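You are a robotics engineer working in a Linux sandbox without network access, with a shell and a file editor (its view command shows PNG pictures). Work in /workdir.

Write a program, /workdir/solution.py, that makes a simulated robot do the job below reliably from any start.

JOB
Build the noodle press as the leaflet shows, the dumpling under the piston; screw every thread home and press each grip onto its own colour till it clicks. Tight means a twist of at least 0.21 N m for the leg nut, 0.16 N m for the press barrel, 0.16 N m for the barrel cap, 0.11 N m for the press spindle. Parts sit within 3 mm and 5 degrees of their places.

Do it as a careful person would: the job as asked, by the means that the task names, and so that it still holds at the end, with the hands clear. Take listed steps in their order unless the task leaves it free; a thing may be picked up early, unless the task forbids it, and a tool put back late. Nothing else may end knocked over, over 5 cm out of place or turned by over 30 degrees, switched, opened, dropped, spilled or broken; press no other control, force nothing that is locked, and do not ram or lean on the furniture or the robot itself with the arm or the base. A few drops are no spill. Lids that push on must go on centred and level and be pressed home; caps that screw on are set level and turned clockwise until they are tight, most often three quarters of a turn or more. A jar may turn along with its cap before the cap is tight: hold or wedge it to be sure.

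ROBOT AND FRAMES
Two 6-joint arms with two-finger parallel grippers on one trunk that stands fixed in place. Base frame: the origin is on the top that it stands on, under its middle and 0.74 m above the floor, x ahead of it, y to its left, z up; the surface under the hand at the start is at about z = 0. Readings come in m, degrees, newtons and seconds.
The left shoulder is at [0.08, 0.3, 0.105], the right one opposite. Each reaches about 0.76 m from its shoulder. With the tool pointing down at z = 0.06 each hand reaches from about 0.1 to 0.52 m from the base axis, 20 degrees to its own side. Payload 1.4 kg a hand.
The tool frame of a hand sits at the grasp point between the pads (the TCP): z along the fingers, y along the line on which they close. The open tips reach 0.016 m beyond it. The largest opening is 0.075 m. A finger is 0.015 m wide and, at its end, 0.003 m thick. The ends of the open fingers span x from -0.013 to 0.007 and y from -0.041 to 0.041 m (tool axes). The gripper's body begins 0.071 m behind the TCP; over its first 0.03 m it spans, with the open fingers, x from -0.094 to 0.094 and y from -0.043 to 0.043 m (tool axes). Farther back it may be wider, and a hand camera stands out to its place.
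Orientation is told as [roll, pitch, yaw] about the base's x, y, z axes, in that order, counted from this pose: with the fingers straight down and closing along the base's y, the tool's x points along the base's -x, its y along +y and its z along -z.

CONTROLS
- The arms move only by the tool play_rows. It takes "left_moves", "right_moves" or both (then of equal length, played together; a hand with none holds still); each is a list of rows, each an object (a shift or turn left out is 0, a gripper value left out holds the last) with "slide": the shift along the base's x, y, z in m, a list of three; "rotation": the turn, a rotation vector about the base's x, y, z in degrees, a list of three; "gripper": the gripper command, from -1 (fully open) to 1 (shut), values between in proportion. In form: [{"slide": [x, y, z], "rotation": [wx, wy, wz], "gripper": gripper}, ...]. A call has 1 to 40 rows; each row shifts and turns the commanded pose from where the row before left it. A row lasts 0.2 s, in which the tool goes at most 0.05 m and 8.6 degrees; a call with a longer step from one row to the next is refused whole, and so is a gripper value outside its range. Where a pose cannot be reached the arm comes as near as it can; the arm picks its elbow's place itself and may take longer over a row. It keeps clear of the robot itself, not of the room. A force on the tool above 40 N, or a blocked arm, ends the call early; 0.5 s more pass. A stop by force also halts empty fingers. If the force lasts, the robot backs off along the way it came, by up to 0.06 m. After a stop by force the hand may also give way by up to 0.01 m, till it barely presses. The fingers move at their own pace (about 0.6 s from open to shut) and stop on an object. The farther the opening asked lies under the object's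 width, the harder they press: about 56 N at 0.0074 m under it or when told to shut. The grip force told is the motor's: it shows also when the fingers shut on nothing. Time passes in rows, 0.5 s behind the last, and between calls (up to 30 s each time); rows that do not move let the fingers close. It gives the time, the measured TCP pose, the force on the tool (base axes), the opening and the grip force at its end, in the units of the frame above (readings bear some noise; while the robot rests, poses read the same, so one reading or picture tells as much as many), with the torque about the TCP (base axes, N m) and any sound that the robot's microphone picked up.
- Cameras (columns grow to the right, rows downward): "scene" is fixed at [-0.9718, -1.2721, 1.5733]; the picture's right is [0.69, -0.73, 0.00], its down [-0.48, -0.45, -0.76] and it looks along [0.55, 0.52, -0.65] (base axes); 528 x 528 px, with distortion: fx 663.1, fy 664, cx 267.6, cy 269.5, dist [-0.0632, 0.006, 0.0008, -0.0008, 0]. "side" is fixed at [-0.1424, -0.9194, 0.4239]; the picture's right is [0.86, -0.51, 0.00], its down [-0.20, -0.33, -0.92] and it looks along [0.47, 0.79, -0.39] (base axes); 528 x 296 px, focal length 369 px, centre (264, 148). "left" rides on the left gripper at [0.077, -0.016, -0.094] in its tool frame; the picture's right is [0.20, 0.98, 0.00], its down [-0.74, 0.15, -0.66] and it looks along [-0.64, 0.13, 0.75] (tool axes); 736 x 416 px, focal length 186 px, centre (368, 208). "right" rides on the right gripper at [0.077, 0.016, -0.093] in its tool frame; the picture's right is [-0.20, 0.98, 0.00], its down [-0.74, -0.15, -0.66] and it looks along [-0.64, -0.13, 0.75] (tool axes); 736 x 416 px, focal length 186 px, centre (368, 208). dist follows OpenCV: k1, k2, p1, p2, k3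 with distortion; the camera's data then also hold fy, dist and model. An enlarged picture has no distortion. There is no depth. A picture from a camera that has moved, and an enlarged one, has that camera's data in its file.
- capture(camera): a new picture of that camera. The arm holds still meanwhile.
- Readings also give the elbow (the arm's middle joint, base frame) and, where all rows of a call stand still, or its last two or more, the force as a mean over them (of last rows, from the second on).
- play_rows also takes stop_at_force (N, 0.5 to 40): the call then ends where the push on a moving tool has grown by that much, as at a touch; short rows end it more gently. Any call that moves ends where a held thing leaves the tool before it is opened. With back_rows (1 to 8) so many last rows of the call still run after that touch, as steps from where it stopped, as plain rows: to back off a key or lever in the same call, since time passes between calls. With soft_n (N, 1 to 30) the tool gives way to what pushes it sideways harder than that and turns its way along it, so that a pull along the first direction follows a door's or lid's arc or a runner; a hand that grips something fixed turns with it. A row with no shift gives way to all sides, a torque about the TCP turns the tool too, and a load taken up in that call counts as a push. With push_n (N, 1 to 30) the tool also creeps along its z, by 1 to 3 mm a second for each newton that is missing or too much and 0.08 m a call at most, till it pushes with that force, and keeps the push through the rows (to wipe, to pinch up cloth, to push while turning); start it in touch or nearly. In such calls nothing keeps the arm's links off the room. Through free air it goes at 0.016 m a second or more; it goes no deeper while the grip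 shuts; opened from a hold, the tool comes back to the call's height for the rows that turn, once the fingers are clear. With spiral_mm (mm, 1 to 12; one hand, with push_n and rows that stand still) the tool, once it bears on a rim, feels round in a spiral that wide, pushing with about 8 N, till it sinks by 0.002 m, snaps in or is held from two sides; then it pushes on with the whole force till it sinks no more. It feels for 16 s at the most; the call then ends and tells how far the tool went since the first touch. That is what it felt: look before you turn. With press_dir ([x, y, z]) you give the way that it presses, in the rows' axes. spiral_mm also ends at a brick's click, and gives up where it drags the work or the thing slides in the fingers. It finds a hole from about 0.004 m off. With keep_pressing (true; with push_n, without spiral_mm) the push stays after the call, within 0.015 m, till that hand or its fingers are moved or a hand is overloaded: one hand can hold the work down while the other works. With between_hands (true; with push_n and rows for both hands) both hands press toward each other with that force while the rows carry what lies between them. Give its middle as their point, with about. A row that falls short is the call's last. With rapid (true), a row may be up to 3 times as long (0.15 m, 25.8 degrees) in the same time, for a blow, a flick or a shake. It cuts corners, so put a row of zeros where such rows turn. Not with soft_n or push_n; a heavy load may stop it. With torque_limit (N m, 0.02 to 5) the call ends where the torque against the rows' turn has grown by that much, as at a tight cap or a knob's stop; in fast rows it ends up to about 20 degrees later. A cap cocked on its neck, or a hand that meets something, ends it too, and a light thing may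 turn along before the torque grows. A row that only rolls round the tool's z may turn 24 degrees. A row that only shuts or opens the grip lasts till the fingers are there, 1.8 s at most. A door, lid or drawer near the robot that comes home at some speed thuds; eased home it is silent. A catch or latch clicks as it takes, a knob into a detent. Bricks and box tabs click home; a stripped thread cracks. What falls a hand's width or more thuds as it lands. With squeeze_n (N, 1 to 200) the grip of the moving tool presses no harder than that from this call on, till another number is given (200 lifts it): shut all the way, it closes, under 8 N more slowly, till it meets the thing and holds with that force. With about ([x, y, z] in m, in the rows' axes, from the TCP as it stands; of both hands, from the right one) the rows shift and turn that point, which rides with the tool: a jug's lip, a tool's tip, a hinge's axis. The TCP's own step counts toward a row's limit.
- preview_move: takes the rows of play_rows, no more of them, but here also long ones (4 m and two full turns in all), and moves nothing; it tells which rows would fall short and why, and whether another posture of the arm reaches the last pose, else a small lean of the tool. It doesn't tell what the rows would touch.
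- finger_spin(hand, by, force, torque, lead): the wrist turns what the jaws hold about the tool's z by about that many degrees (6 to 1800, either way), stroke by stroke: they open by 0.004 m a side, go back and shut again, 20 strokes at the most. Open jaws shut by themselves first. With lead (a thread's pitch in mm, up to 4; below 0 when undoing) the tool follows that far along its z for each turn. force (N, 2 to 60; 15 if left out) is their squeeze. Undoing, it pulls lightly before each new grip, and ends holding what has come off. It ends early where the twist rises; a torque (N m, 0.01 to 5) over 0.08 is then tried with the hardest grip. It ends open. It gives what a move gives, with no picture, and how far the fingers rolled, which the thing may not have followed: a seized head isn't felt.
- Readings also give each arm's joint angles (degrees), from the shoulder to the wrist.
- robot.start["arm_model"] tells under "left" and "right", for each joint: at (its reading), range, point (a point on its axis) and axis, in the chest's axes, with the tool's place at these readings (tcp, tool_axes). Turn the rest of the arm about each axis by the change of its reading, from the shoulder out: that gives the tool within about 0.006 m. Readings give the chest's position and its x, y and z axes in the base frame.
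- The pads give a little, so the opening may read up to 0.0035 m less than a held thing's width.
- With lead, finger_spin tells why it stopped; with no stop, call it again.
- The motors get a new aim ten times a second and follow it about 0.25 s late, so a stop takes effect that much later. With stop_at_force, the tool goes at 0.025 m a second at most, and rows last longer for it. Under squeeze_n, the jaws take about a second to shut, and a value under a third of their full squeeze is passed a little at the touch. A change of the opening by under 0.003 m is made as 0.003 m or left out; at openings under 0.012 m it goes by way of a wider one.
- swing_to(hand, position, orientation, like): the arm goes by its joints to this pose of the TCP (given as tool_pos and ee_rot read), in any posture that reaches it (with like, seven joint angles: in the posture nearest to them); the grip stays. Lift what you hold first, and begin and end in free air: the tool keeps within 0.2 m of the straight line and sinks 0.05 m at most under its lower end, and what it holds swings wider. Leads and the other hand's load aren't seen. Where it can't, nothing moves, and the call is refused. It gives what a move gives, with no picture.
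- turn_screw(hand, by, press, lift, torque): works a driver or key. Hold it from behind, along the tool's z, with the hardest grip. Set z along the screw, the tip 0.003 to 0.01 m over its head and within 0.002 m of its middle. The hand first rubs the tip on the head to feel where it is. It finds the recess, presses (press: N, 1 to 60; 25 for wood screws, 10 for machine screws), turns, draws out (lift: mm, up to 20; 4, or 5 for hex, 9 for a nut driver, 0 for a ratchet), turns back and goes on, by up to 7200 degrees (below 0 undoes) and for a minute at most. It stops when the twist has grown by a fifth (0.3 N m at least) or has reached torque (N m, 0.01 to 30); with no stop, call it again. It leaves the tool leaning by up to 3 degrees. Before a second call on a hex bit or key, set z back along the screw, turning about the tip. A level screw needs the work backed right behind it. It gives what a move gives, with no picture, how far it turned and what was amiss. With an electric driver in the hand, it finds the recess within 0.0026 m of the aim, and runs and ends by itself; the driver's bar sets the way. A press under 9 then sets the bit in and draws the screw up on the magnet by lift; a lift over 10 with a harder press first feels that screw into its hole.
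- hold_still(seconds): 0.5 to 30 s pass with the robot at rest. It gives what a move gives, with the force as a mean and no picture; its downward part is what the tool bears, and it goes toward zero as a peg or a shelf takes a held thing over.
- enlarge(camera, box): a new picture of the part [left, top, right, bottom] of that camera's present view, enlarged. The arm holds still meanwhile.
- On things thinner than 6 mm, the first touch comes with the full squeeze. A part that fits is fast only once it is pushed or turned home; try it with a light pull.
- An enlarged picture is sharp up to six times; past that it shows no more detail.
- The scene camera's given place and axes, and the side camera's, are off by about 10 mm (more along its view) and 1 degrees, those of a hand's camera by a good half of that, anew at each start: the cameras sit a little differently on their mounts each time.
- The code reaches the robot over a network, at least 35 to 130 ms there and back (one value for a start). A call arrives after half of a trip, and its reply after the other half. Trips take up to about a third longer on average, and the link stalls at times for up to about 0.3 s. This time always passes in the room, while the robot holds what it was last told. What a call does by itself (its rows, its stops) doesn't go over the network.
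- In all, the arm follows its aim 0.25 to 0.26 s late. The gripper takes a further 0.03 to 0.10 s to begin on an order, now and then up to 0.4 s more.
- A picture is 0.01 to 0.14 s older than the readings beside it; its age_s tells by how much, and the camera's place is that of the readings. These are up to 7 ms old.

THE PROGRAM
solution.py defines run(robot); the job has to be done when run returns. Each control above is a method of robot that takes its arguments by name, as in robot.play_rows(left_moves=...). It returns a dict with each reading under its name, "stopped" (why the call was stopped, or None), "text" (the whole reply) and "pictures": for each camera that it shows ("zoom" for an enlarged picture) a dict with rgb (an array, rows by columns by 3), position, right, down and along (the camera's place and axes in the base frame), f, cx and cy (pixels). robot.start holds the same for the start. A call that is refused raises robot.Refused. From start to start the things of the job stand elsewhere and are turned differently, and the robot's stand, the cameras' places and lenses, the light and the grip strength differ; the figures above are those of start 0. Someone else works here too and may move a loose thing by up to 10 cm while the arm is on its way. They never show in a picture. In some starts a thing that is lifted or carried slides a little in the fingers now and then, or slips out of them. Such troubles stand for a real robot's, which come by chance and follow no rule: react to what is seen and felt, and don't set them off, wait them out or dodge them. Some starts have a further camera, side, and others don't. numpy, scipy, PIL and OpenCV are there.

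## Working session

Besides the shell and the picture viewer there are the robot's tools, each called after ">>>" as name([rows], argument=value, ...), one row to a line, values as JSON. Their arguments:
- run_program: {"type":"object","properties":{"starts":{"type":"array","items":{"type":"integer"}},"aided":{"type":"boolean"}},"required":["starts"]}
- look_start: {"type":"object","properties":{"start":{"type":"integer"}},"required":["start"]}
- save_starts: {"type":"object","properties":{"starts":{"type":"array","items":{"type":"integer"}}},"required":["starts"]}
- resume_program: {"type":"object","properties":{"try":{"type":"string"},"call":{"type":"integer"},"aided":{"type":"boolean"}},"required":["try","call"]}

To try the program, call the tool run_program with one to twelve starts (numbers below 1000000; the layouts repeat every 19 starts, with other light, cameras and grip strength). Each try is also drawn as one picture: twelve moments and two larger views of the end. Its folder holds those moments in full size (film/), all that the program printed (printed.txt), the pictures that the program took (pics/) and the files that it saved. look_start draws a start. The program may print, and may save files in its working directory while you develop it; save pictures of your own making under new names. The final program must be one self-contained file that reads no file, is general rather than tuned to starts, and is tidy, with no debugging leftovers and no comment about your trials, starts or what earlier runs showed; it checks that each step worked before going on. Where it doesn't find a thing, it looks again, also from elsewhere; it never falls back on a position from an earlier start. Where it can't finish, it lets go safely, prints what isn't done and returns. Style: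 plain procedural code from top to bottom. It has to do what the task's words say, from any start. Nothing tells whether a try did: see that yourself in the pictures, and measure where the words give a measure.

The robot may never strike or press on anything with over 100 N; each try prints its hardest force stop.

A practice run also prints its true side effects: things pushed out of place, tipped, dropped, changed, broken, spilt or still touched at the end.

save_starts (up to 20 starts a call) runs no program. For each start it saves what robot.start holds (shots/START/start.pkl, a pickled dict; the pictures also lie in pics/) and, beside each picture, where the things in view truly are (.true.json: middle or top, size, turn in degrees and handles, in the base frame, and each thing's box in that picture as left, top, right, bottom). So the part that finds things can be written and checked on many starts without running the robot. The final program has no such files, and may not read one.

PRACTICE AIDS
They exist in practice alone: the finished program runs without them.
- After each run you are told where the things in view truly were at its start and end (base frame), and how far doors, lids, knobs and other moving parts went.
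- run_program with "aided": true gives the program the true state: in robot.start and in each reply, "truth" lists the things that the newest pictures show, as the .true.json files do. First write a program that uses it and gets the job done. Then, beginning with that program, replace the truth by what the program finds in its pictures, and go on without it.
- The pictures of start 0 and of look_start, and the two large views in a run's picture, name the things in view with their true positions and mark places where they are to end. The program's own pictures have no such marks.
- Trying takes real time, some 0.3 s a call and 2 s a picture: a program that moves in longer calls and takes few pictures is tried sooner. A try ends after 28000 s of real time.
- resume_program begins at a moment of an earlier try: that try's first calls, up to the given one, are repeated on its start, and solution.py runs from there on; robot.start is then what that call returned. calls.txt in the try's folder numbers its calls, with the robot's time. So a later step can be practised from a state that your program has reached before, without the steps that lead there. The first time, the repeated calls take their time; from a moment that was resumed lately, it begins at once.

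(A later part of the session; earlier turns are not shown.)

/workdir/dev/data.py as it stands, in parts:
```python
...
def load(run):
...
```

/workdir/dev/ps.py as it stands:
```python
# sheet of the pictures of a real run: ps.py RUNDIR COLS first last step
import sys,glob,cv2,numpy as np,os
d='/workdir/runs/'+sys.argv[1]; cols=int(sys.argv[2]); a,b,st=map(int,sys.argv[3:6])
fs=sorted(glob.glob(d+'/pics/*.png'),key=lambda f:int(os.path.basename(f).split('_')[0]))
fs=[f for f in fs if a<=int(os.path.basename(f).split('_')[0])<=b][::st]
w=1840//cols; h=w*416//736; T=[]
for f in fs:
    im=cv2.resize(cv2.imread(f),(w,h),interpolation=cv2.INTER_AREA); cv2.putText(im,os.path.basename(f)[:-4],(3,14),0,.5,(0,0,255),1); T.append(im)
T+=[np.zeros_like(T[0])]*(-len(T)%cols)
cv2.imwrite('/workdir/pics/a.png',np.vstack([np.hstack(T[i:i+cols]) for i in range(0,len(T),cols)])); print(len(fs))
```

View /workdir/pics/a.png

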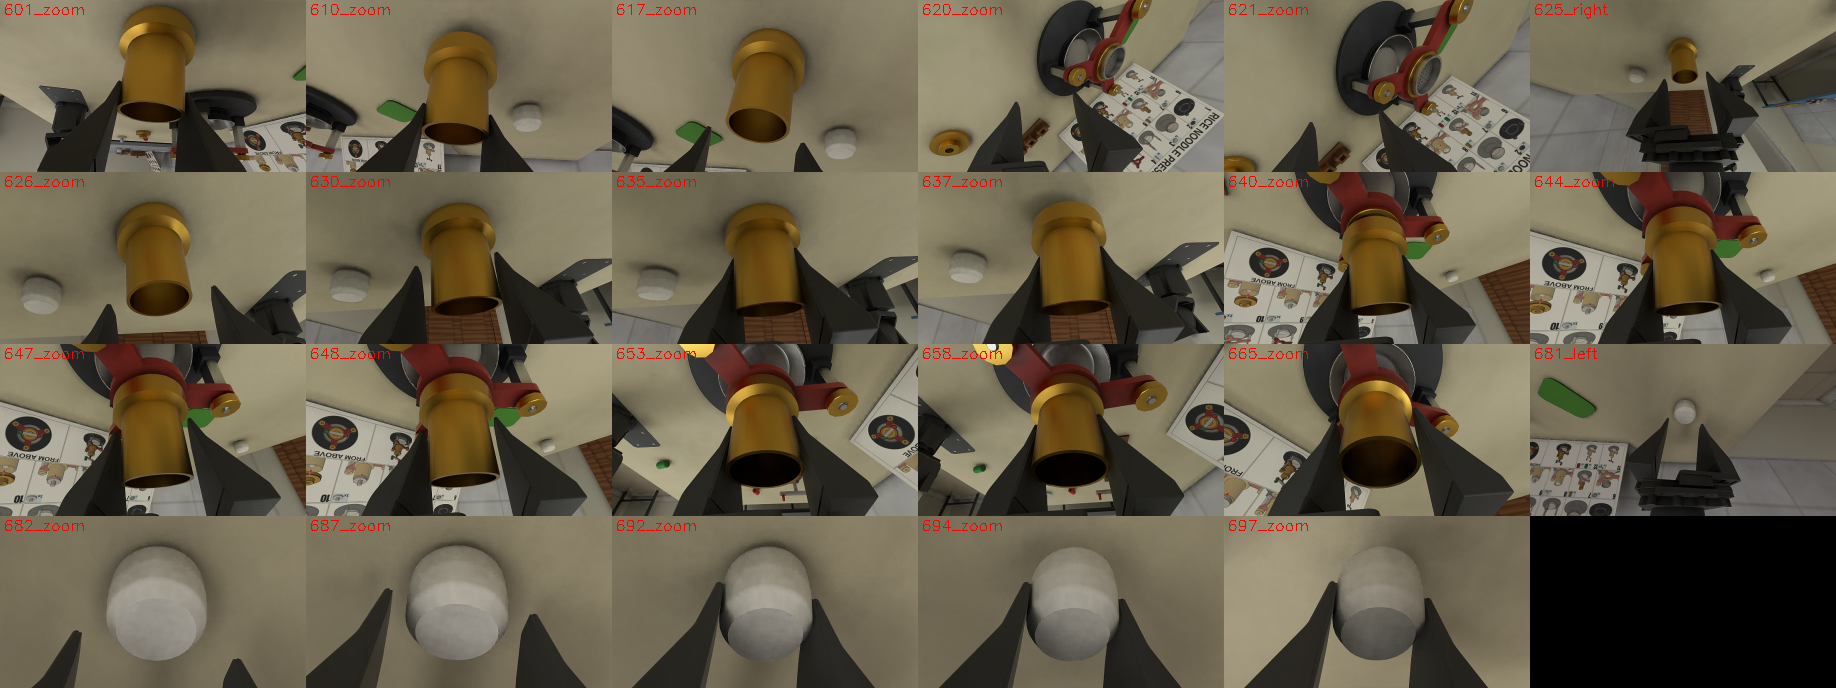

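```bash
cd /workdir; cat runs/112_start226/pics/599_zoom.json; cat > /tmp/mat.py <<'E'
import glob,json,cv2,numpy as np,os
d='/workdir/runs/112_start226'
fs=sorted(glob.glob(d+'/pics/*.png'),key=lambda f:int(os.path.basename(f).split('_')[0]))
for f in fs:
    n=int(os.path.basename(f).split('_')[0])
    if not (560<n<860): continue
    j=json.load(open(f[:-3]+'json')); im=cv2.imread(f).astype(int)
    m=((im[...,1]>1.35*im[...,2])&(im[...,1]>1.5*im[...,0])&(im[...,1]>50)).astype(np.uint8)
    k,l,s,c=cv2.connectedComponentsWithStats(m)
    P=np.array(j['position'])
    if k<2 or s[1:,4].max()<400:
        if 590<n<620: print(n,'cam',P.round(3),np.round(j['along'],2))
        continue
    i=1+s[1:,4].argmax(); v,u=np.nonzero(l==i)
    r=np.outer((u-j['cx'])/j['f'],j['right'])+np.outer((v-j['cy'])/j['f'],j['down'])+j['along']
    g=P-r*(P[2]/r[:,2:])
    (x,y),(a,b),ang=cv2.minAreaRect((g[:,:2]*1000).astype(np.float32))
    print(os.path.basename(f),'cam',P.round(3),'mat %.0f %.0f size %.0f %.0f ang %.0f'%(x,y,a,b,ang))
T=[cv2.resize(cv2.imread(d+'/film/'+n)[100:300,130:330],None,fx=2.3,fy=2.3) for n in ('07_824s.png','08_1016s.png','09_1330s.png','10_1641s.png')]
cv2.imwrite('/workdir/pics/a.png',np.hstack(T))
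E
python /tmp/mat.py; cat src/p5_motion.py
```

```text
{"position": [0.1699, 0.0797, 0.1188], "right": [0.9765, 0.2136, -0.0301], "down": [0.1106, -0.3755, 0.9202], "along": [0.1852, -0.9018, -0.3903], "f": 655.8, "cx": 119.5, "cy": 165.7, "age_s": 0.044}564_zoom.png cam [ 0.262 -0.238  0.22 ] mat 486 -9 size 69 27 ang 30
582_left.png cam [0.412 0.166 0.164] mat 469 28 size 71 77 ang 0
583_zoom.png cam [0.412 0.166 0.164] mat 484 30 size 75 41 ang 89
587_zoom.png cam [0.432 0.155 0.109] mat 486 27 size 73 38 ang 89
590_zoom.png cam [0.433 0.15  0.1  ] mat 486 27 size 73 39 ang 89
592_zoom.png cam [0.43  0.152 0.125] mat 488 25 size 77 35 ang 89
599 cam [0.17  0.08  0.119] [ 0.19 -0.9  -0.39]
600 cam [0.17  0.08  0.119] [ 0.18 -0.9  -0.39]
601_zoom.png cam [0.17  0.08  0.119] mat 389 -46 size 12 38 ang 54
610_zoom.png cam [0.184 0.201 0.141] mat 403 -8 size 68 73 ang 28
617_zoom.png cam [0.172 0.206 0.165] mat 389 -17 size 40 75 ang 39
620_zoom.png cam [ 0.208 -0.366  0.226] mat 462 14 size 26 81 ang 20
621_zoom.png cam [ 0.208 -0.366  0.226] mat 464 16 size 26 83 ang 23
640_zoom.png cam [ 0.264 -0.297  0.214] mat 405 -15 size 73 78 ang 25
644_zoom.png cam [ 0.262 -0.297  0.199] mat 407 -16 size 73 81 ang 25
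647_zoom.png cam [ 0.262 -0.297  0.199] mat 406 -16 size 72 81 ang 24
648_zoom.png cam [ 0.262 -0.297  0.199] mat 407 -15 size 74 80 ang 27
653_zoom.png cam [ 0.361 -0.139  0.225] mat 35 -475 size 59 31 ang 12
681_left.png cam [0.332 0.226 0.148] mat 407 -11 size 70 72 ang 27
712_right.png cam [ 0.091 -0.108  0.128] mat 380 -44 size 59 74 ang 23
728_zoom.png cam [ 0.243 -0.249  0.278] mat 409 -17 size 73 83 ang 23
761_zoom.png cam [ 0.235 -0.252  0.26 ] mat 408 -14 size 74 84 ang 23
799_right.png cam [ 0.241 -0.34   0.114] mat 46 -475 size 57 27 ang 13
812_zoom.png cam [ 0.268 -0.302  0.258] mat 404 -18 size 73 83 ang 23
816_zoom.png cam [ 0.267 -0.302  0.244] mat 405 -19 size 73 85 ang 23
818_zoom.png cam [ 0.267 -0.302  0.241] mat 405 -18 size 73 85 ang 23
819_zoom.png cam [ 0.267 -0.302  0.241] mat 405 -19 size 72 83 ang 23
820_zoom.png cam [ 0.267 -0.302  0.241] mat 405 -19 size 72 83 ang 23
829_zoom.png cam [ 0.298 -0.338  0.352] mat 403 -38 size 71 66 ang 23
832_right.png cam [ 0.222 -0.245  0.278] mat 408 -20 size 72 82 ang 23
833_zoom.png cam [ 0.222 -0.244  0.278] mat 735 -85 size 45 12 ang 12
834_zoom.png cam [ 0.222 -0.244  0.278] mat 427 -41 size 60 29 ang 32
844_zoom.png cam [ 0.237 -0.241  0.242] mat 409 -16 size 73 82 ang 24
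845_zoom.png cam [ 0.237 -0.241  0.242] mat 409 -16 size 73 83 ang 23
853_zoom.png cam [ 0.33  -0.352  0.339] mat 400 -25 size 72 82 ang 24
854_zoom.png cam [ 0.33  -0.352  0.339] mat 401 -26 size 72 82 ang 23


# ---------------------------------------------------------------- moving

TRAVEL_ROOM = 0.018
FRICTION = np.array([0.05, 0.15, 0.15, 0.6, 0.38, 0.55]) * DEG
rig = {}


class Trouble(Exception):
    """A step did not go as planned."""


def read_tool(reply, side):
    axes = Rotation.from_euler("xyz", reply[side + "_ee_rot"], degrees=True).as_matrix()
    return pose(reply[side + "_tool_pos"] - ROOT[side], axes) @ DOWNWARD


def note_reading(reply):
    for side in SIDES:
        arms[side]["gap"] = reply[side + "_finger_gap"]
        arms[side]["grip"] = reply[side + "_finger_force"]
        arms[side]["force"] = np.array(reply[side + "_wrist_force"])
        arms[side]["torque"] = np.array(reply[side + "_ft_torque"])
        note_joints(side, solve_chain(read_tool(reply, side)))


def start_afresh(side):
    """At the start and after a stop, the motors are told to stay where they are."""
    arm = arms[side]
    arm.update({"told": arm["joints"], "aim": arm["joints"], "way": 0.0})


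def order(control, **arguments):
    """Calls one of the robot's controls, and notices when a part has left a hand."""
    try:
        reply = getattr(rig["robot"], control)(**arguments)
    except rig["robot"].Refused as refusal:
        raise Trouble(str(refusal)) from None
    for sound in re.findall("snap|click|pop", str(reply.get("heard"))):
        rig["clicked"] = sound != "pop"
    if "left_tool_pos" in reply:
        note_reading(reply)
        reply["stopped"] = reply["stopped"] or ("out of reach" if "out of reach" in reply["text"] else None)
        for side in SIDES:
            stopped = reply["stopped"] if side + "_moves" in arguments else None
            if stopped:
                start_afresh(side)
            for name in held_by(side):
                if arms[side]["gap"] < arms[side]["least gap"] or "left the tool" in str(stopped):
                    lose(name)
                    raise Trouble("it slipped out of the hand")
    return reply


def lose(name):
    """Forgets a part, but for where it was last."""
    rig["last seen"][name] = where(name)
    if belief["parent"][name] not in SIDES:
        rig["last rest"][name] = belief["parent"][name], belief["value"][name]
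    parts.pop(name, None)


def held_by(side):
    return [name for name in parts if belief["parent"][name] == side]


def rows_along(tools):
    return [{"slide": (last[:3, 3] - first[:3, 3]).tolist(),
             "rotation": (turn_vector(last[:3, :3] @ first[:3, :3].T) / DEG).tolist()} for first, last in zip(tools, tools[1:])]


def tell_motors(side, joints, touch=False):
    """The poses, from the last one told, that take the joints through these readings in spite of their friction.

    A miss of the last aim, the more so after a long way through free air, shows where the command truly stands.
    """
    arm = arms[side]
    gain, limit = 1 - 0.65 * np.exp(-arm["way"] / (25 * DEG)), 0.1 * DEG * (arm["way"] > 0) + 0.03 * arm["way"]
    told = arm["told"] - np.clip(gain * (arm["aim"] - arm["joints"]), -limit, limit)
    steps, leads = np.diff(np.vstack([arm["joints"], joints]), axis=0), [np.zeros(6)]
    for step in steps:
        leads.append(np.clip(leads[-1] + step / (0.12 * DEG), -1, 1))
    commands = np.vstack([told, joints + FRICTION * leads[1:]])
    arm.update({"told": commands[-1], "aim": joints[-1], "way": 0.0 if touch else length(steps).sum()})
    return chain(commands)[:, 6]


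def rows_through(tools, pace):
    """Rows along a fine path of poses, at that share of the full speed, easing in and out."""
    steps = twist_of(inverse(tools[:-1]) @ tools[1:])
    efforts = np.r_[0, np.cumsum(np.maximum(length(steps[:, :3]) / 0.048, length(steps[:, 3:]) / (8.3 * DEG)) + 1e-9)]
    count = int(np.ceil(efforts[-1] / pace + (1 if efforts[-1] > 0.6 * pace else 0)))
    shares = np.r_[0.5, np.ones(count - 2), 0.5] if count > 1 else np.ones(1)
    marks = np.interp(np.cumsum(shares) / shares.sum() * efforts[-1], efforts, np.arange(len(tools)))
    indices = np.minimum(marks.astype(int), len(steps) - 1)
    return rows_along([tools[0], *tools[indices] @ nudge((marks - indices)[:, None] * steps[indices])])


def grip_row(gap):
    return {"gripper": float(np.clip(1 - 2 * gap / WIDEST, -1, 1))}


def play(side, joints, pace=1.0, gap=None, touch=False, **options):
    """Sets the fingers' gap, if given, and sends the arm through these joint readings; tells why it was stopped."""
    if np.isnan(joints).any():
        return "out of reach"
    rows = rows_through(tell_motors(side, np.atleast_2d(joints), touch), pace) + [{"slide": [0, 0, 0]}]
    rows = rows if gap is None else [grip_row(gap)] + rows
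    for first in range(0, len(rows), 40):
        stopped = order("play_rows", **{side + "_moves": rows[first:first + 40]}, rapid=bool(pace > 1), **options)["stopped"]
        if stopped and re.search("force|blocked", stopped):
            arms[side]["knocks"] = arms[side].get("knocks", 0) + 1
            raise Trouble("the hand met something")
        if stopped:
            return stopped
    return None


def slide_to(side, tool, pace=0.5, **options):
    """Takes the tool straight to a true pose."""
    return play(side, joints_for(side, between(where(side), tool, np.linspace(0, 1, 13)[1:])), pace, **options)


def set_gap(side, gap, **options):
    return order("play_rows", **{side + "_moves": [grip_row(gap)]}, **options)


def room_from_robot(side, joints, balls):
    """How far balls in the tool's frame are from the arms' feet and from their own arm, as the robot reckons it."""
    frames, across = chain(joints), np.r_[ROOT[OTHER[side]] - ROOT[side], 0]
    hand, room = moved_balls(frames[:, 6], balls), np.full(len(joints), 1.0)
    fixed = np.vstack([FOOT_BALLS, FOOT_BALLS + across, ARM_BALLS[0] + across])
    body = np.concatenate([np.broadcast_to(fixed, (len(joints), *fixed.shape)), moved_balls(frames[:, 0], ARM_BALLS[0]),
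                           moved_balls(frames[:, 1], ARM_BALLS[1][:3])], axis=1)
    for ball in np.moveaxis(body, 1, 0):
        near = length(ball[:, :3] - apply(frames[:, 6], (0, 0, -0.07))) < 0.24
        gaps = length(hand[near, :, :3] - ball[near, None, :3]) - hand[near, :, 3] - ball[near, 3:]
        room[near] = np.minimum(room[near], gaps.min(axis=1))
    return np.maximum(room - 4 * MM, room / 3)


def room_from_unseen(balls):
    """How far balls are from where missing parts may be; within that, room shrinks slowly so that known things still count."""
    gaps = [balls[..., 2] - rig["floor"], *(length(balls[..., :3] - ball[:3]) - ball[3] for ball in rig["unseen"])]
    room = (np.min(gaps, axis=0) - balls[..., 3]).min(axis=1)
    return np.maximum(room, 0.01 + room / 10)


def clearance(side, joints, gap, load=None, skip=()):
    """The least distance between the arm, with a load of balls in its tool's frame, and all but the skipped parts or arm."""
    reachable = joint_room(joints) > 0
    result = np.full(reachable.shape, -1.0)
    if not reachable.any():
        return result
    balls = arm_balls(side, joints[reachable], gap, links=(3, 2, 1))
    hand = hand_balls(gap)
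    if load is not None:
        balls = np.concatenate([moved_balls(true_chain(side, joints[reachable])[:, 6], load), balls], axis=1)
    centres, radii = balls[..., :3], balls[..., 3]
    wall = where("leaflet")[0, 3] + 0.19 if "leaflet" in parts else 0.45 + 0.55 * centres[..., 2]
    gaps = np.minimum(centres[..., 2], wall - centres[..., 0])
    for name, model in parts.items():
        if name not in skip and belief["parent"][name] != side:
            frame = where(name)
            near = length(centres - apply(frame, model["middle"])) < model["radius"] + radii + 0.035
            if near.any():
                gaps[near] = np.minimum(gaps[near], distance_to(model, apply(inverse(frame), centres[near])))
    other = arm_balls(OTHER[side], arms[OTHER[side]]["joints"], arms[OTHER[side]]["gap"])
    other = other[(other[:, 3] > 0.004) & (OTHER[side] not in skip)]
    for ball in other[(length(other[:, None, :3] - centres[:, ::8].reshape(-1, 3)) < 0.2).any(axis=1)]:
        gaps = np.minimum(gaps, length(centres - ball[:3]) - ball[3] - 0.02)
    own = room_from_robot(side, joints[reachable], hand if load is None else np.vstack([hand, load]))
    result[reachable] = np.min([(gaps - radii).min(axis=1), room_from_unseen(balls), own], axis=0, initial=0.035)
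    return result


def near_the_robot(tools):
    return length(tools[:, None, :2, 3] - [ROOT["left"][:2], ROOT["right"][:2], (0, 0)]).min() < 0.21


def refused_rows(side, joints):
    """The steps between these joint readings at which the robot, which keeps clear of itself, would fall short."""
    if not near_the_robot(true_chain(side, joints)[:, 6]):
        return []
    text = order("preview_move", **{side + "_moves": rows_along(chain(joints)[:, 6])})["text"]
    refused = re.search(r"fall short: row ([\d, ]+)", text)
    return [int(row) for row in re.findall(r"\d+", refused.group(1))] if refused else []


def load_balls(name, in_hand):
    samples = np.vstack(parts[name]["edges"])[::8, :3]
    points = apply(in_hand, np.vstack([parts[name]["corners"][::2], samples]))
    return np.c_[points, np.zeros(len(points))]


def load_of(side):
    return load_balls(held_by(side)[0], belief["value"][held_by(side)[0]]) if held_by(side) else None


def joint_line(first, last):
    return np.linspace(first, last, 2 + int(length((last - first) * [1, 1, 1, 0.6, 0.6, 0.4]) / 0.025))


def room_at(side, joints):
    """The clearance of the arm with its present grip and load."""
    return clearance(side, np.clip(joints, JOINT_LOW + 1e-3, JOINT_HIGH - 1e-3), arms[side]["gap"], load_of(side))


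def way_out(side, joints, wanted=0.7 * TRAVEL_ROOM):
    """Joint readings close by, with more room, that the arm can go to straight from these."""
    for _ in range(3):
        room = room_at(side, joints[None])[0]
        if room > wanted:
            return
        twists = chance.normal(size=(200, 6)) * [0.012, 0.008, 0.012, 0.15, 0.15, 0.05] + [0, 0, -0.022, 0, 0, 0]
        ends = joints_for(side, true_chain(side, joints)[6] @ nudge(twists))
        ends, turns = ends[joint_room(ends) > DEG], length(twists[joint_room(ends) > DEG, 3:])
        rooms = room_at(side, np.linspace(joints, ends, 8)[1:])
        worth = np.where(rooms.min(axis=0) > min(room, 3 * MM) - MM, rooms[-1] + 2 * rooms.min(axis=0) - 0.02 * turns, -1)
        if not len(ends) or worth.max() == -1:
            return
        joints = ends[worth.argmax()]
        yield joints


def get_clear(side):
    for joints in way_out(side, arms[side]["joints"]):
        play(side, joint_line(arms[side]["joints"], joints)[1:], 0.5)


def free_ways(side, start, goal, detours, room=TRAVEL_ROOM):
    """Ways to the goal that touch nothing known, as their corners in joint readings; they are grown from both ends."""
    ends = np.array([start, goal])
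    slack = room_at(side, ends) - MM

    def free(first, last):
        joints = joint_line(first, last)
        needed = np.minimum(room, (slack + 0.03 * length(joints[:, None] - ends)).min(axis=1))
        return all((room_at(side, joints[some]) >= needed[some]).all() for some in (slice(None, None, 5), slice(None)))

    if free(start, goal):
        yield [start, goal]
    vias = chance.normal(size=(4 * detours, 6)) * [0.25, 0.35, 0.35, 0.4, 0.3, 0.3] + [0, -0.3, -0.1, 0, 0, 0]
    vias = vias * chance.uniform(0.2, 1.5, (len(vias), 1)) + start + (goal - start) * chance.uniform(-0.1, 1.1, (len(vias), 1))
    vias = vias[(joint_room(vias) > 4 * DEG) & (room_at(side, vias) > room + 0.005)]
    trees = [[start]], [[goal]]
    for via in vias[np.argsort(length(vias - start) + length(vias - goal))][:detours]:
        joined = []
        for tree in trees:
            nearest = tree[:1] + sorted(tree[1:], key=lambda way: length(way[-1] - via) + len(way))[:3]
            grown = next(([way + [via]] for way in nearest if len(way) < 4 and free(way[-1], via)), [])
            tree += grown
            joined += grown
        if len(joined) == 2:
            yield joined[0] + joined[1][-2::-1]


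def ways_to(side, goal):
    """The straight way if it is free, then ways that first leave and last enter any narrow place."""
    start = arms[side]["joints"]
    yield from free_ways(side, start, goal, 0)
    for wanted, room in TRAVEL_ROOM * np.array([(0.7, 1), (1.7, 0.8), (1.7, 0.6)]):
        out, into = [start, *way_out(side, start, wanted)], [goal, *way_out(side, goal, wanted)]
        for _, corners in zip(range(8), free_ways(side, out[-1], into[-1], 120, room)):
            yield out[:-1] + corners + into[-2::-1]


def steps_along(corners):
    """A way in as many steps as a preview takes."""
    count = min(12, 36 // (len(corners) - 1))
    return np.vstack([corners[0], *(np.linspace(*leg, 1 + count)[1:] for leg in zip(corners, corners[1:]))])


def permitted(side, tools, gap):
    """Whether the robot would let the hand go to these poses."""
    if not near_the_robot(tools):
        return True
    if abs(arms[side]["gap"] - gap) > 2 * MM and not held_by(side):
        set_gap(side, gap, squeeze_n=200)
    park(OTHER[side])
    goals = joints_for(side, tools)
    steps = steps_along(next(ways_to(side, goals[0]), [arms[side]["joints"], goals[0]]))
    return max(refused_rows(side, np.vstack([steps, goals[1:]])), default=0) < len(steps) - 1


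def travel(side, goal):
    """Takes the arm around all known things to these joint readings; tells whether it arrived."""
    for corners in ways_to(side, goal) if joint_room(goal) > 0 else ():
        if not refused_rows(side, steps_along(corners)):
            legs = zip(corners, corners[1:])
            stopped = any(play(side, joint_line(*leg)[1:], 0.75 if held_by(side) else 1.0) for leg in legs)
            return not stopped and length(arms[side]["joints"] - goal) < 6 * DEG
    return False


def come_to(side, tool):
    """Travels to a true pose in a narrow place, the last of the way slowly; tells whether it arrived."""
    goal = joints_for(side, tool)
    way = [goal, *way_out(side, goal)] if joint_room(goal) > 0 else [goal]
    return travel(side, way.pop()) and not any(
        play(side, joint_line(arms[side]["joints"], joints)[1:], 0.4) for joints in way[::-1])
```

```bash
cd /workdir; cat > dev/cl.py <<'E'
# calls of a run with picture numbers: cl.py RUNDIR firstpic lastpic
import sys,glob,os
d='/workdir/runs/'+sys.argv[1]; a,b=map(int,sys.argv[2:4])
L=[l.split() for l in open(d+'/calls.txt')]
nums=sorted({int(os.path.basename(f).split('_')[0]) for f in glob.glob(d+'/pics/*.png')}-{0})
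shots=[l for l in L if l[3] in('capture','enlarge')]
print(len(nums),len(shots))
m={l[0]:n for l,n in zip(shots,nums)}
c=[int(k) for k,n in m.items() if a<=n<=b]
print(' '.join('%s:%s:%s%s'%(l[0],l[1],l[3][:4],'#%d'%m[l[0]] if l[0] in m else '') for l in L if min(c)<=int(l[0])<=max(c)))
E
python dev/cl.py 112_start226 582 617; cat runs/112_start226/printed.txt | head; ls runs/112_start226 | head -20
```

```text
302 302
529:864.1:capt#582 530:864.6:enla#583 531:865.8:play 532:867.6:play 533:867.6:enla#587 534:869.5:play 535:870.5:play 536:870.6:enla#590 537:872.3:play 538:872.4:enla#592 539:872.7:prev 540:876.1:play 541:876.2:prev 542:877.8:play 543:878.0:prev 544:880.2:play 545:880.2:enla#599 546:887.3:enla#600 547:888.5:enla#601 548:892.2:play 549:893.8:play 550:895.6:play 551:897.8:play 552:898.1:prev 553:901.9:play 554:903.6:play 555:905.2:play 556:905.3:enla#610 557:907.6:play 558:909.4:play 559:911.0:play 560:913.1:play 561:914.5:play 562:914.6:enla#617
barrel: its place can't be reached with this grasp
cap: it is no longer where it was
cap: it does not sit in its place
cap: it is fast in its thread already
The press is built.
calls.txt
film
film.png
pics
printed.txt
solution.py
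```

View /workdir/pics/a.png

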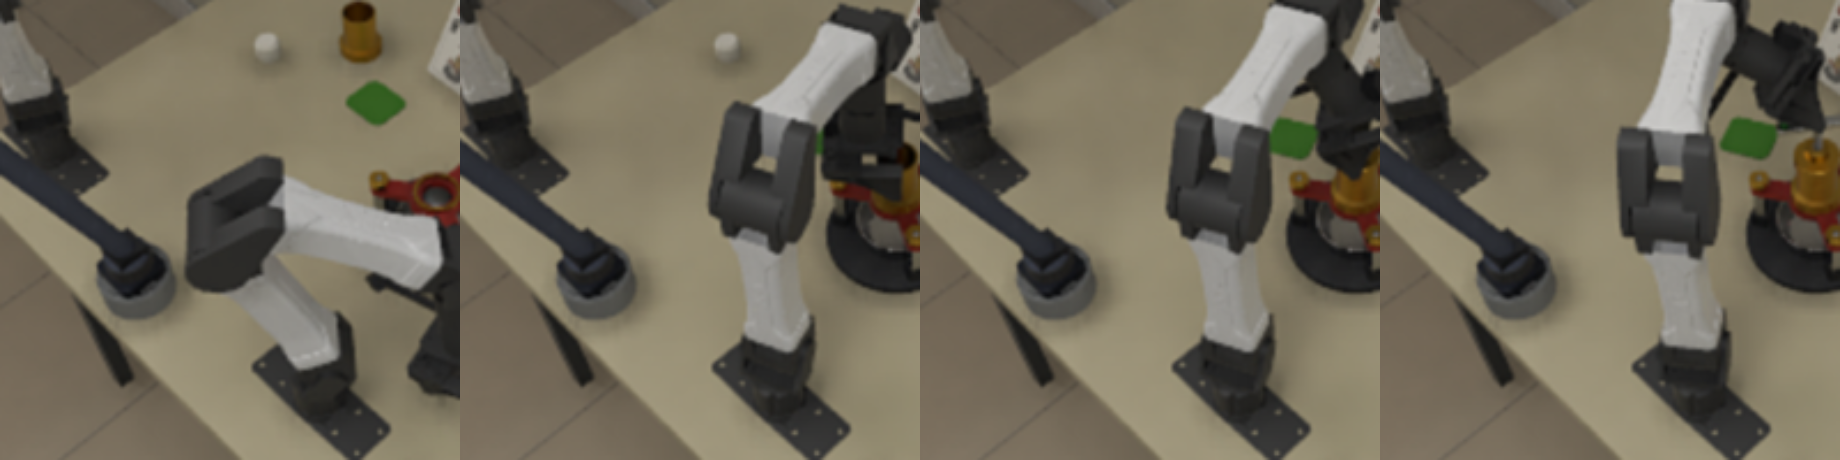

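```bash
cd /workdir; ls runs/112_start229/pics | grep png | sort -n | tail -90 | tr '\n' ' ' | sed 's/_zoom.png//g; s/.png//g'; python dev/ps.py 112_start229 6 1290 1500 1
```

```text
1120 1124 1128_left 1129 1131 1139 1140 1146 1147 1150 1151 1154 1158 1159 1160 1164 1165 1168 1195_left 1196 1199 1210 1211 1217 1218 1222 1223 1225 1227 1228 1229 1234 1235 1238 1244_left 1245 1251 1261 1266 1267 1270 1271 1273 1275 1276 1277 1281 1282 1286 1292_left 1293 1299 1307 1308 1314 1315 1317 1318 1320 1322 1323 1324 1327 1328 1332 1334 1336_left 1337 1342 1343 1431 1439_left 1440 1441 1444 1449 1451 1456 1463 1517_right 1518 1519 1523 1529 1532 1536 1537 1538 1541 1548 30
```

```bash
cd /workdir; python dev/ps.py 112_start229 6 1050 1168 1; python dev/cl.py 112_start229 1050 1199
```

```text
42
361 361
985:1698.7:enla#1051 986:1699.1:prev 987:1700.5:play 988:1700.6:enla#1054 989:1701.5:prev 990:1706.2:play 991:1707.6:play 992:1707.8:enla#1058 993:1709.1:play 994:1710.1:play 995:1711.1:play 996:1712.2:play 997:1714.0:play 998:1714.1:enla#1064 999:1716.1:play 1000:1717.5:play 1001:1718.9:play 1002:1720.4:play 1003:1721.2:play 1004:1721.3:enla#1070 1005:1723.0:play 1006:1724.4:play 1007:1726.4:play 1008:1726.5:enla#1074 1009:1727.2:enla#1075 1010:1733.2:enla#1076 1011:1736.7:play 1012:1739.1:play 1013:1739.3:enla#1079 1014:1747.7:enla#1080 1015:1750.5:play 1016:1750.6:enla#1082 1017:1752.0:play 1018:1754.5:play 1019:1754.6:capt#1085 1020:1755.3:enla#1086 1021:1756.7:play 1022:1758.1:play 1023:1758.2:enla#1089 1024:1760.7:play 1025:1761.7:play 1026:1762.7:play 1027:1763.8:play 1028:1765.3:play 1029:1766.5:play 1030:1767.8:play 1031:1769.2:play 1032:1770.5:play 1033:1771.5:play 1034:1771.6:enla#1100 1035:1778.6:enla#1101 1036:1780.1:play 1037:1781.5:play 1038:1782.2:prev 1039:1784.2:play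 1040:1784.4:enla#1106 1041:1793.0:enla#1107 1042:1794.0:prev 1043:1795.9:play 1044:1796.1:enla#1111 1045:1796.9:enla#1112 1046:1800.1:play 1047:1800.3:enla#1114 1048:1801.6:enla#1115 1049:1813.3:enla#1116 1050:1816.6:play 1051:1818.4:play 1052:1818.5:enla#1119 1053:1827.4:enla#1120 1054:1828.3:prev 1055:1829.9:play 1056:1831.8:play 1057:1831.9:enla#1124 1058:1833.2:play 1059:1833.3:prev 1060:1836.4:play 1061:1836.5:capt#1128 1062:1837.1:enla#1129 1063:1838.9:play 1064:1839.0:enla#1131 1065:1840.7:play 1066:1842.3:play 1067:1843.7:play 1068:1845.0:play 1069:1846.2:play 1070:1847.4:play 1071:1848.5:play 1072:1848.6:enla#1139 1073:1858.2:enla#1140 1074:1859.9:play 1075:1861.3:play 1076:1862.9:prev 1077:1864.3:play 1078:1867.9:play 1079:1868.1:enla#1146 1080:1877.1:enla#1147 1081:1877.9:prev 1082:1879.7:play 1083:1879.8:enla#1150 1084:1881.0:enla#1151 1085:1882.5:prev 1086:1884.3:play 1087:1884.5:enla#1154 1088:1885.9:prev 1089:1888.0:play 1090:1888.1:enla#1158 1091:1889.4:enla#1159 1092:1897.4:enla#1160 1093:1898.5:prev 1094:1900.2:play 1095:1901.8:play 1096:1901.9:enla#1164 1097:1909.7:enla#1165 1098:1912.6:play 1099:1914.7:play 1100:1914.8:enla#1168 1101:1916.7:play 1102:1917.0:prev 1103:1918.6:play 1104:1918.8:prev 1105:1919.2:prev 1106:1919.5:prev 1107:1920.9:play 1108:1921.3:prev 1109:1922.5:play 1110:1922.6:prev 1111:1923.7:play 1112:1924.0:prev 1113:1924.9:play 1114:1925.1:prev 1115:1926.1:play 1116:1926.3:prev 1117:1926.5:prev 1118:1926.9:prev 1119:1927.1:prev 1120:1927.4:prev 1121:1928.5:play 1122:1928.9:prev 1123:1929.7:play 1124:1930.2:prev 1125:1931.2:play 1126:1933.1:play 1127:1933.2:capt#1195 1128:1933.8:enla#1196 1129:1935.2:play 1130:1936.7:play 1131:1936.8:enla#1199
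```

View /workdir/pics/a.png

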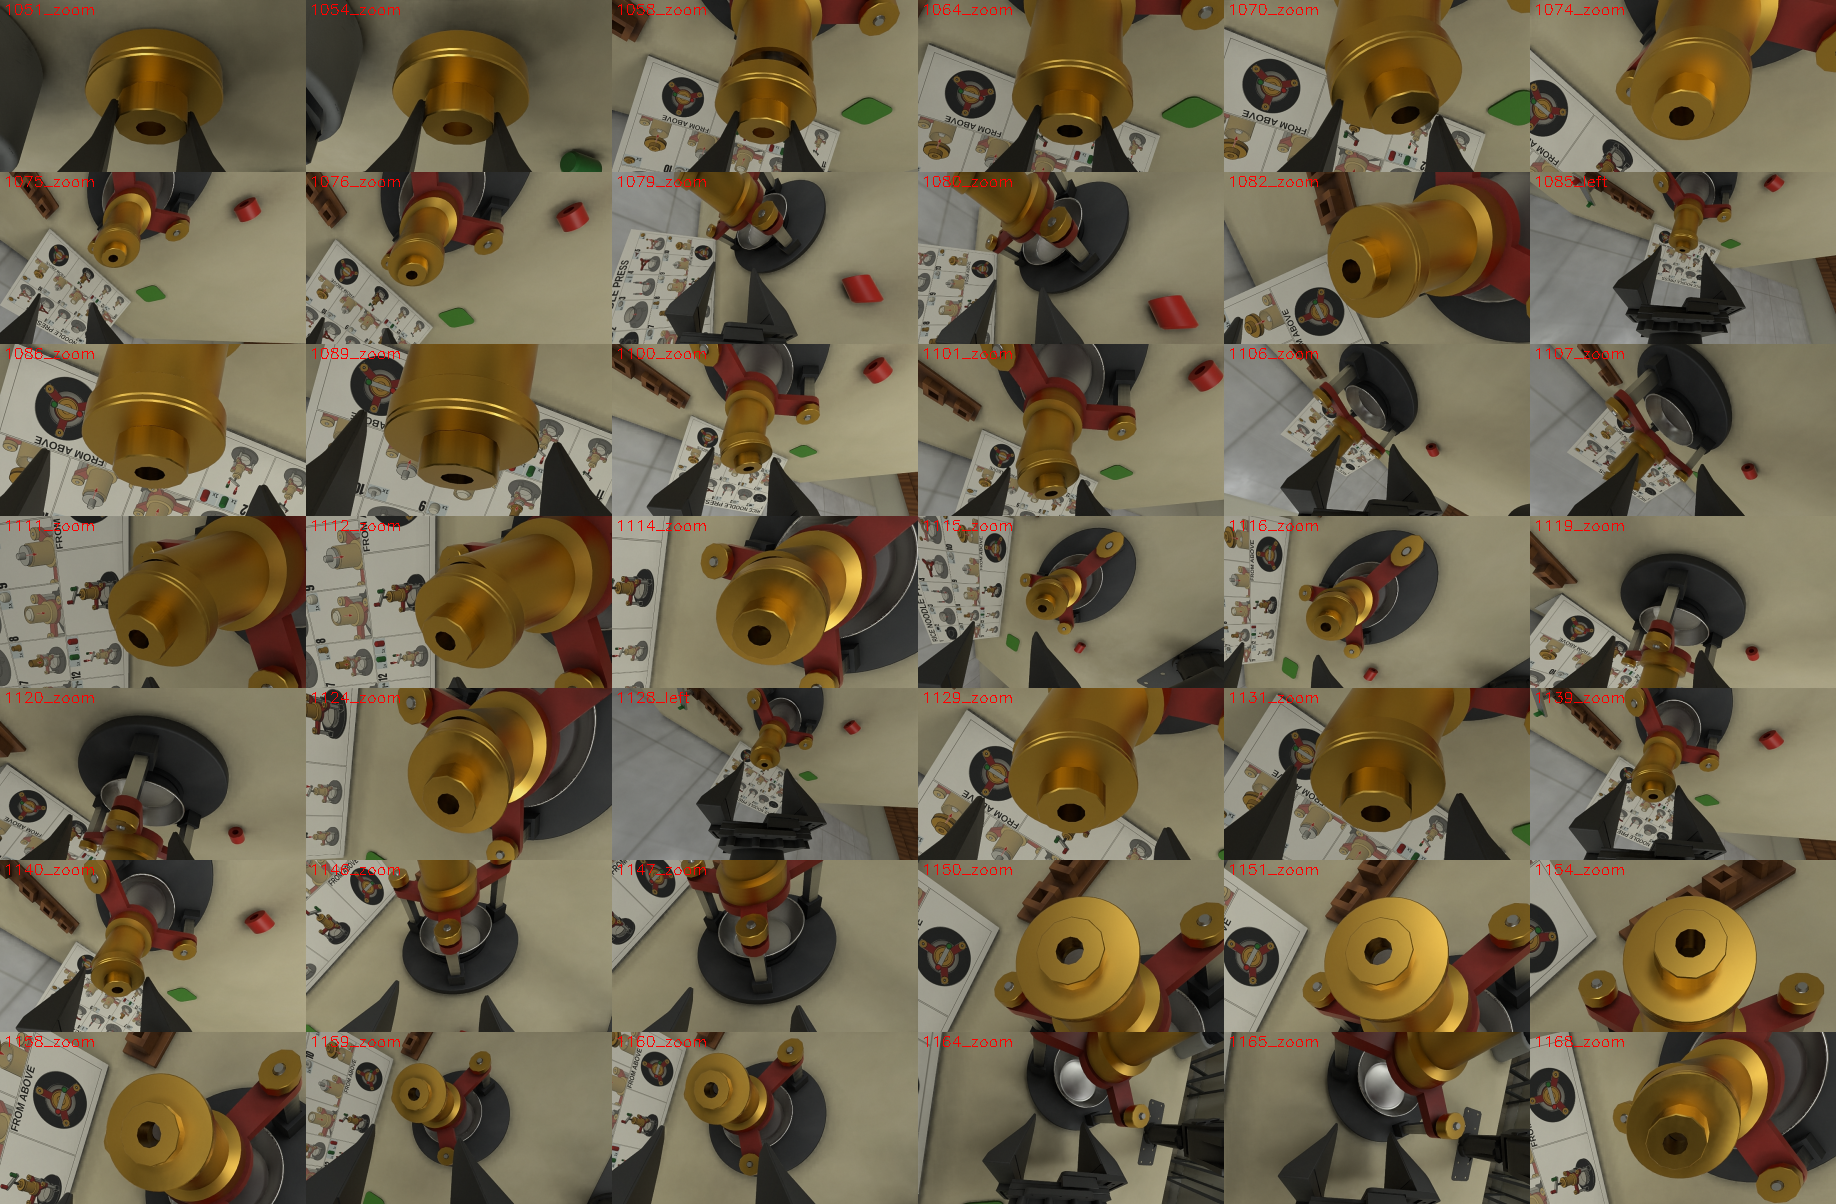

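```bash
cd /workdir; python dev/ps.py 112_start229 6 1286 1600 1; python dev/cl.py 112_start229 1286 1548 | sed 's/[0-9]*:[0-9.]*:prev //g'; for n in 1064 1089 1131 1199 1251 1299; do cat runs/112_start229/pics/${n}_zoom.json; echo; done
```

```text
42
361 361
1217:2087.3:enla#1286 1218:2088.8:play 1220:2089.8:play 1222:2094.1:play 1223:2094.3:capt#1292 1224:2094.9:enla#1293 1226:2096.3:play 1227:2097.3:play 1228:2098.8:play 1229:2098.9:enla#1299 1230:2100.9:play 1231:2102.4:play 1232:2103.9:play 1233:2105.3:play 1234:2106.8:play 1235:2108.2:play 1236:2109.2:play 1237:2109.3:enla#1307 1238:2116.8:enla#1308 1239:2118.8:play 1240:2120.2:play 1241:2122.7:play 1242:2124.4:play 1243:2126.5:play 1244:2126.6:enla#1314 1245:2133.8:enla#1315 1246:2136.6:play 1247:2136.7:enla#1317 1248:2137.5:enla#1318 1249:2140.2:play 1250:2140.3:enla#1320 1251:2143.2:play 1252:2143.3:enla#1322 1253:2144.2:enla#1323 1254:2152.1:enla#1324 1255:2155.2:play 1256:2157.2:play 1257:2157.4:enla#1327 1258:2165.3:enla#1328 1259:2167.6:play 1260:2169.2:play 1261:2170.6:play 1262:2170.8:enla#1332 1263:2173.4:play 1264:2173.5:enla#1334 1265:2178.5:play 1266:2178.6:capt#1336 1267:2179.2:enla#1337 1269:2182.1:play 1270:2184.2:play 1271:2187.2:play 1272:2187.3:enla#1342 1273:2187.7:enla#1343 1274:2193.6:play 1276:2195.2:play 1279:2198.3:play 1281:2200.3:play 1283:2202.6:play 1285:2206.0:play 1287:2223.6:play 1289:2230.5:play 1291:2234.6:play 1293:2235.8:play 1295:2251.3:play 1297:2259.1:play 1299:2263.3:play 1301:2270.6:play 1303:2284.5:play 1305:2295.9:play 1307:2300.5:play 1309:2313.9:play 1311:2318.2:play 1313:2319.2:play 1315:2342.6:play 1317:2344.1:play 1319:2356.9:play 1321:2364.0:play 1323:2368.1:play 1325:2372.2:play 1327:2384.9:play 1329:2386.1:play 1331:2390.5:play 1333:2401.1:play 1335:2408.6:play 1337:2416.3:play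 1339:2420.5:play 1341:2424.9:play 1343:2428.4:play 1345:2434.7:play 1347:2440.2:play 1349:2444.8:play 1351:2446.6:play 1353:2451.5:play 1355:2455.5:play 1358:2460.9:play 1359:2461.0:enla#1431 1361:2465.4:play 1363:2467.5:play 1364:2469.4:play 1365:2470.8:play 1366:2470.9:capt#1439 1367:2471.3:enla#1440 1368:2471.6:enla#1441 1370:2473.5:play 1371:2473.6:enla#1444 1372:2475.3:play 1373:2476.3:play 1374:2477.3:play 1375:2478.9:play 1376:2479.0:enla#1449 1377:2481.4:play 1378:2481.6:enla#1451 1380:2486.0:play 1381:2489.8:play 1382:2491.2:play 1383:2491.3:enla#1456 1384:2492.9:play 1385:2494.4:play 1386:2495.8:play 1387:2497.7:play 1388:2499.1:play 1389:2501.2:play 1390:2501.3:enla#1463 1391:2503.2:play 1393:2505.2:play 1395:2506.4:play 1397:2508.0:play 1399:2510.2:play 1401:2513.0:play 1402:2516.1:play 1404:2517.3:play 1406:2518.7:play 1408:2519.8:play 1410:2521.8:play 1412:2524.5:play 1414:2526.8:play 1416:2529.1:play 1419:2531.6:play 1421:2533.7:play 1423:2535.0:play 1425:2537.1:play 1427:2539.2:play 1429:2540.3:play 1431:2543.2:play 1433:2545.4:play 1435:2546.7:play 1437:2548.6:play 1439:2550.4:play 1441:2551.4:play 1443:2557.4:play 1444:2557.5:capt#1517 1445:2558.0:enla#1518 1446:2558.4:enla#1519 1448:2559.9:play 1449:2561.5:play 1450:2561.7:enla#1523 1451:2563.4:play 1452:2564.5:play 1453:2565.5:play 1454:2566.5:play 1455:2568.1:play 1456:2568.2:enla#1529 1458:2569.9:play 1459:2570.1:enla#1532 1461:2574.9:play 1462:2579.1:play 1463:2579.2:enla#1536 1464:2584.1:enla#1537 1465:2584.5:enla#1538 1467:2590.9:play 1468:2591.1:enla#1541 1469:2593.1:play 1470:2594.5:play 1471:2595.9:play 1472:2597.0:play 1473:2598.4:play 1474:2598.5:enla#1548
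{"position": [0.2296, 0.1803, 0.259], "right": [-0.4739, 0.8759, -0.0912], "down": [0.3573, 0.2859, 0.8891], "along": [0.8048, 0.3888, -0.4485], "f": 628.1, "cx": 361.2, "cy": 341.4, "age_s": 0.083}
{"position": [0.2092, 0.2005, 0.2323], "right": [-0.3228, 0.921, -0.2181], "down": [0.2304, 0.3, 0.9257], "along": [0.918, 0.2485, -0.309], "f": 805.4, "cx": 368.0, "cy": 294.6, "age_s": 0.078}
{"position": [0.212, 0.2076, 0.251], "right": [-0.4306, 0.8142, -0.3893], "down": [0.2692, 0.5276, 0.8057], "along": [0.8615, 0.2421, -0.4464], "f": 710.0, "cx": 364.2, "cy": 305.3, "age_s": 0.093}
{"position": [0.226, 0.1677, 0.2449], "right": [-0.6977, 0.5608, -0.4458], "down": [-0.004, 0.6192, 0.7852], "along": [0.7165, 0.5495, -0.4298], "f": 744.1, "cx": 374.0, "cy": 288.0, "age_s": 0.087}
{"position": [0.1898, 0.2647, 0.1727], "right": [0.2159, 0.9184, -0.3316], "down": [-0.061, 0.3516, 0.9342], "along": [0.9745, -0.1814, 0.1319], "f": 889.1, "cx": 368.0, "cy": 296.4, "age_s": 0.088}
{"position": [0.1935, 0.1996, 0.2098], "right": [-0.3332, 0.8153, -0.4735], "down": [-0.022, 0.4953, 0.8685], "along": [0.9426, 0.2998, -0.1471], "f": 814.6, "cx": 354.9, "cy": 293.4, "age_s": 0.078}
```

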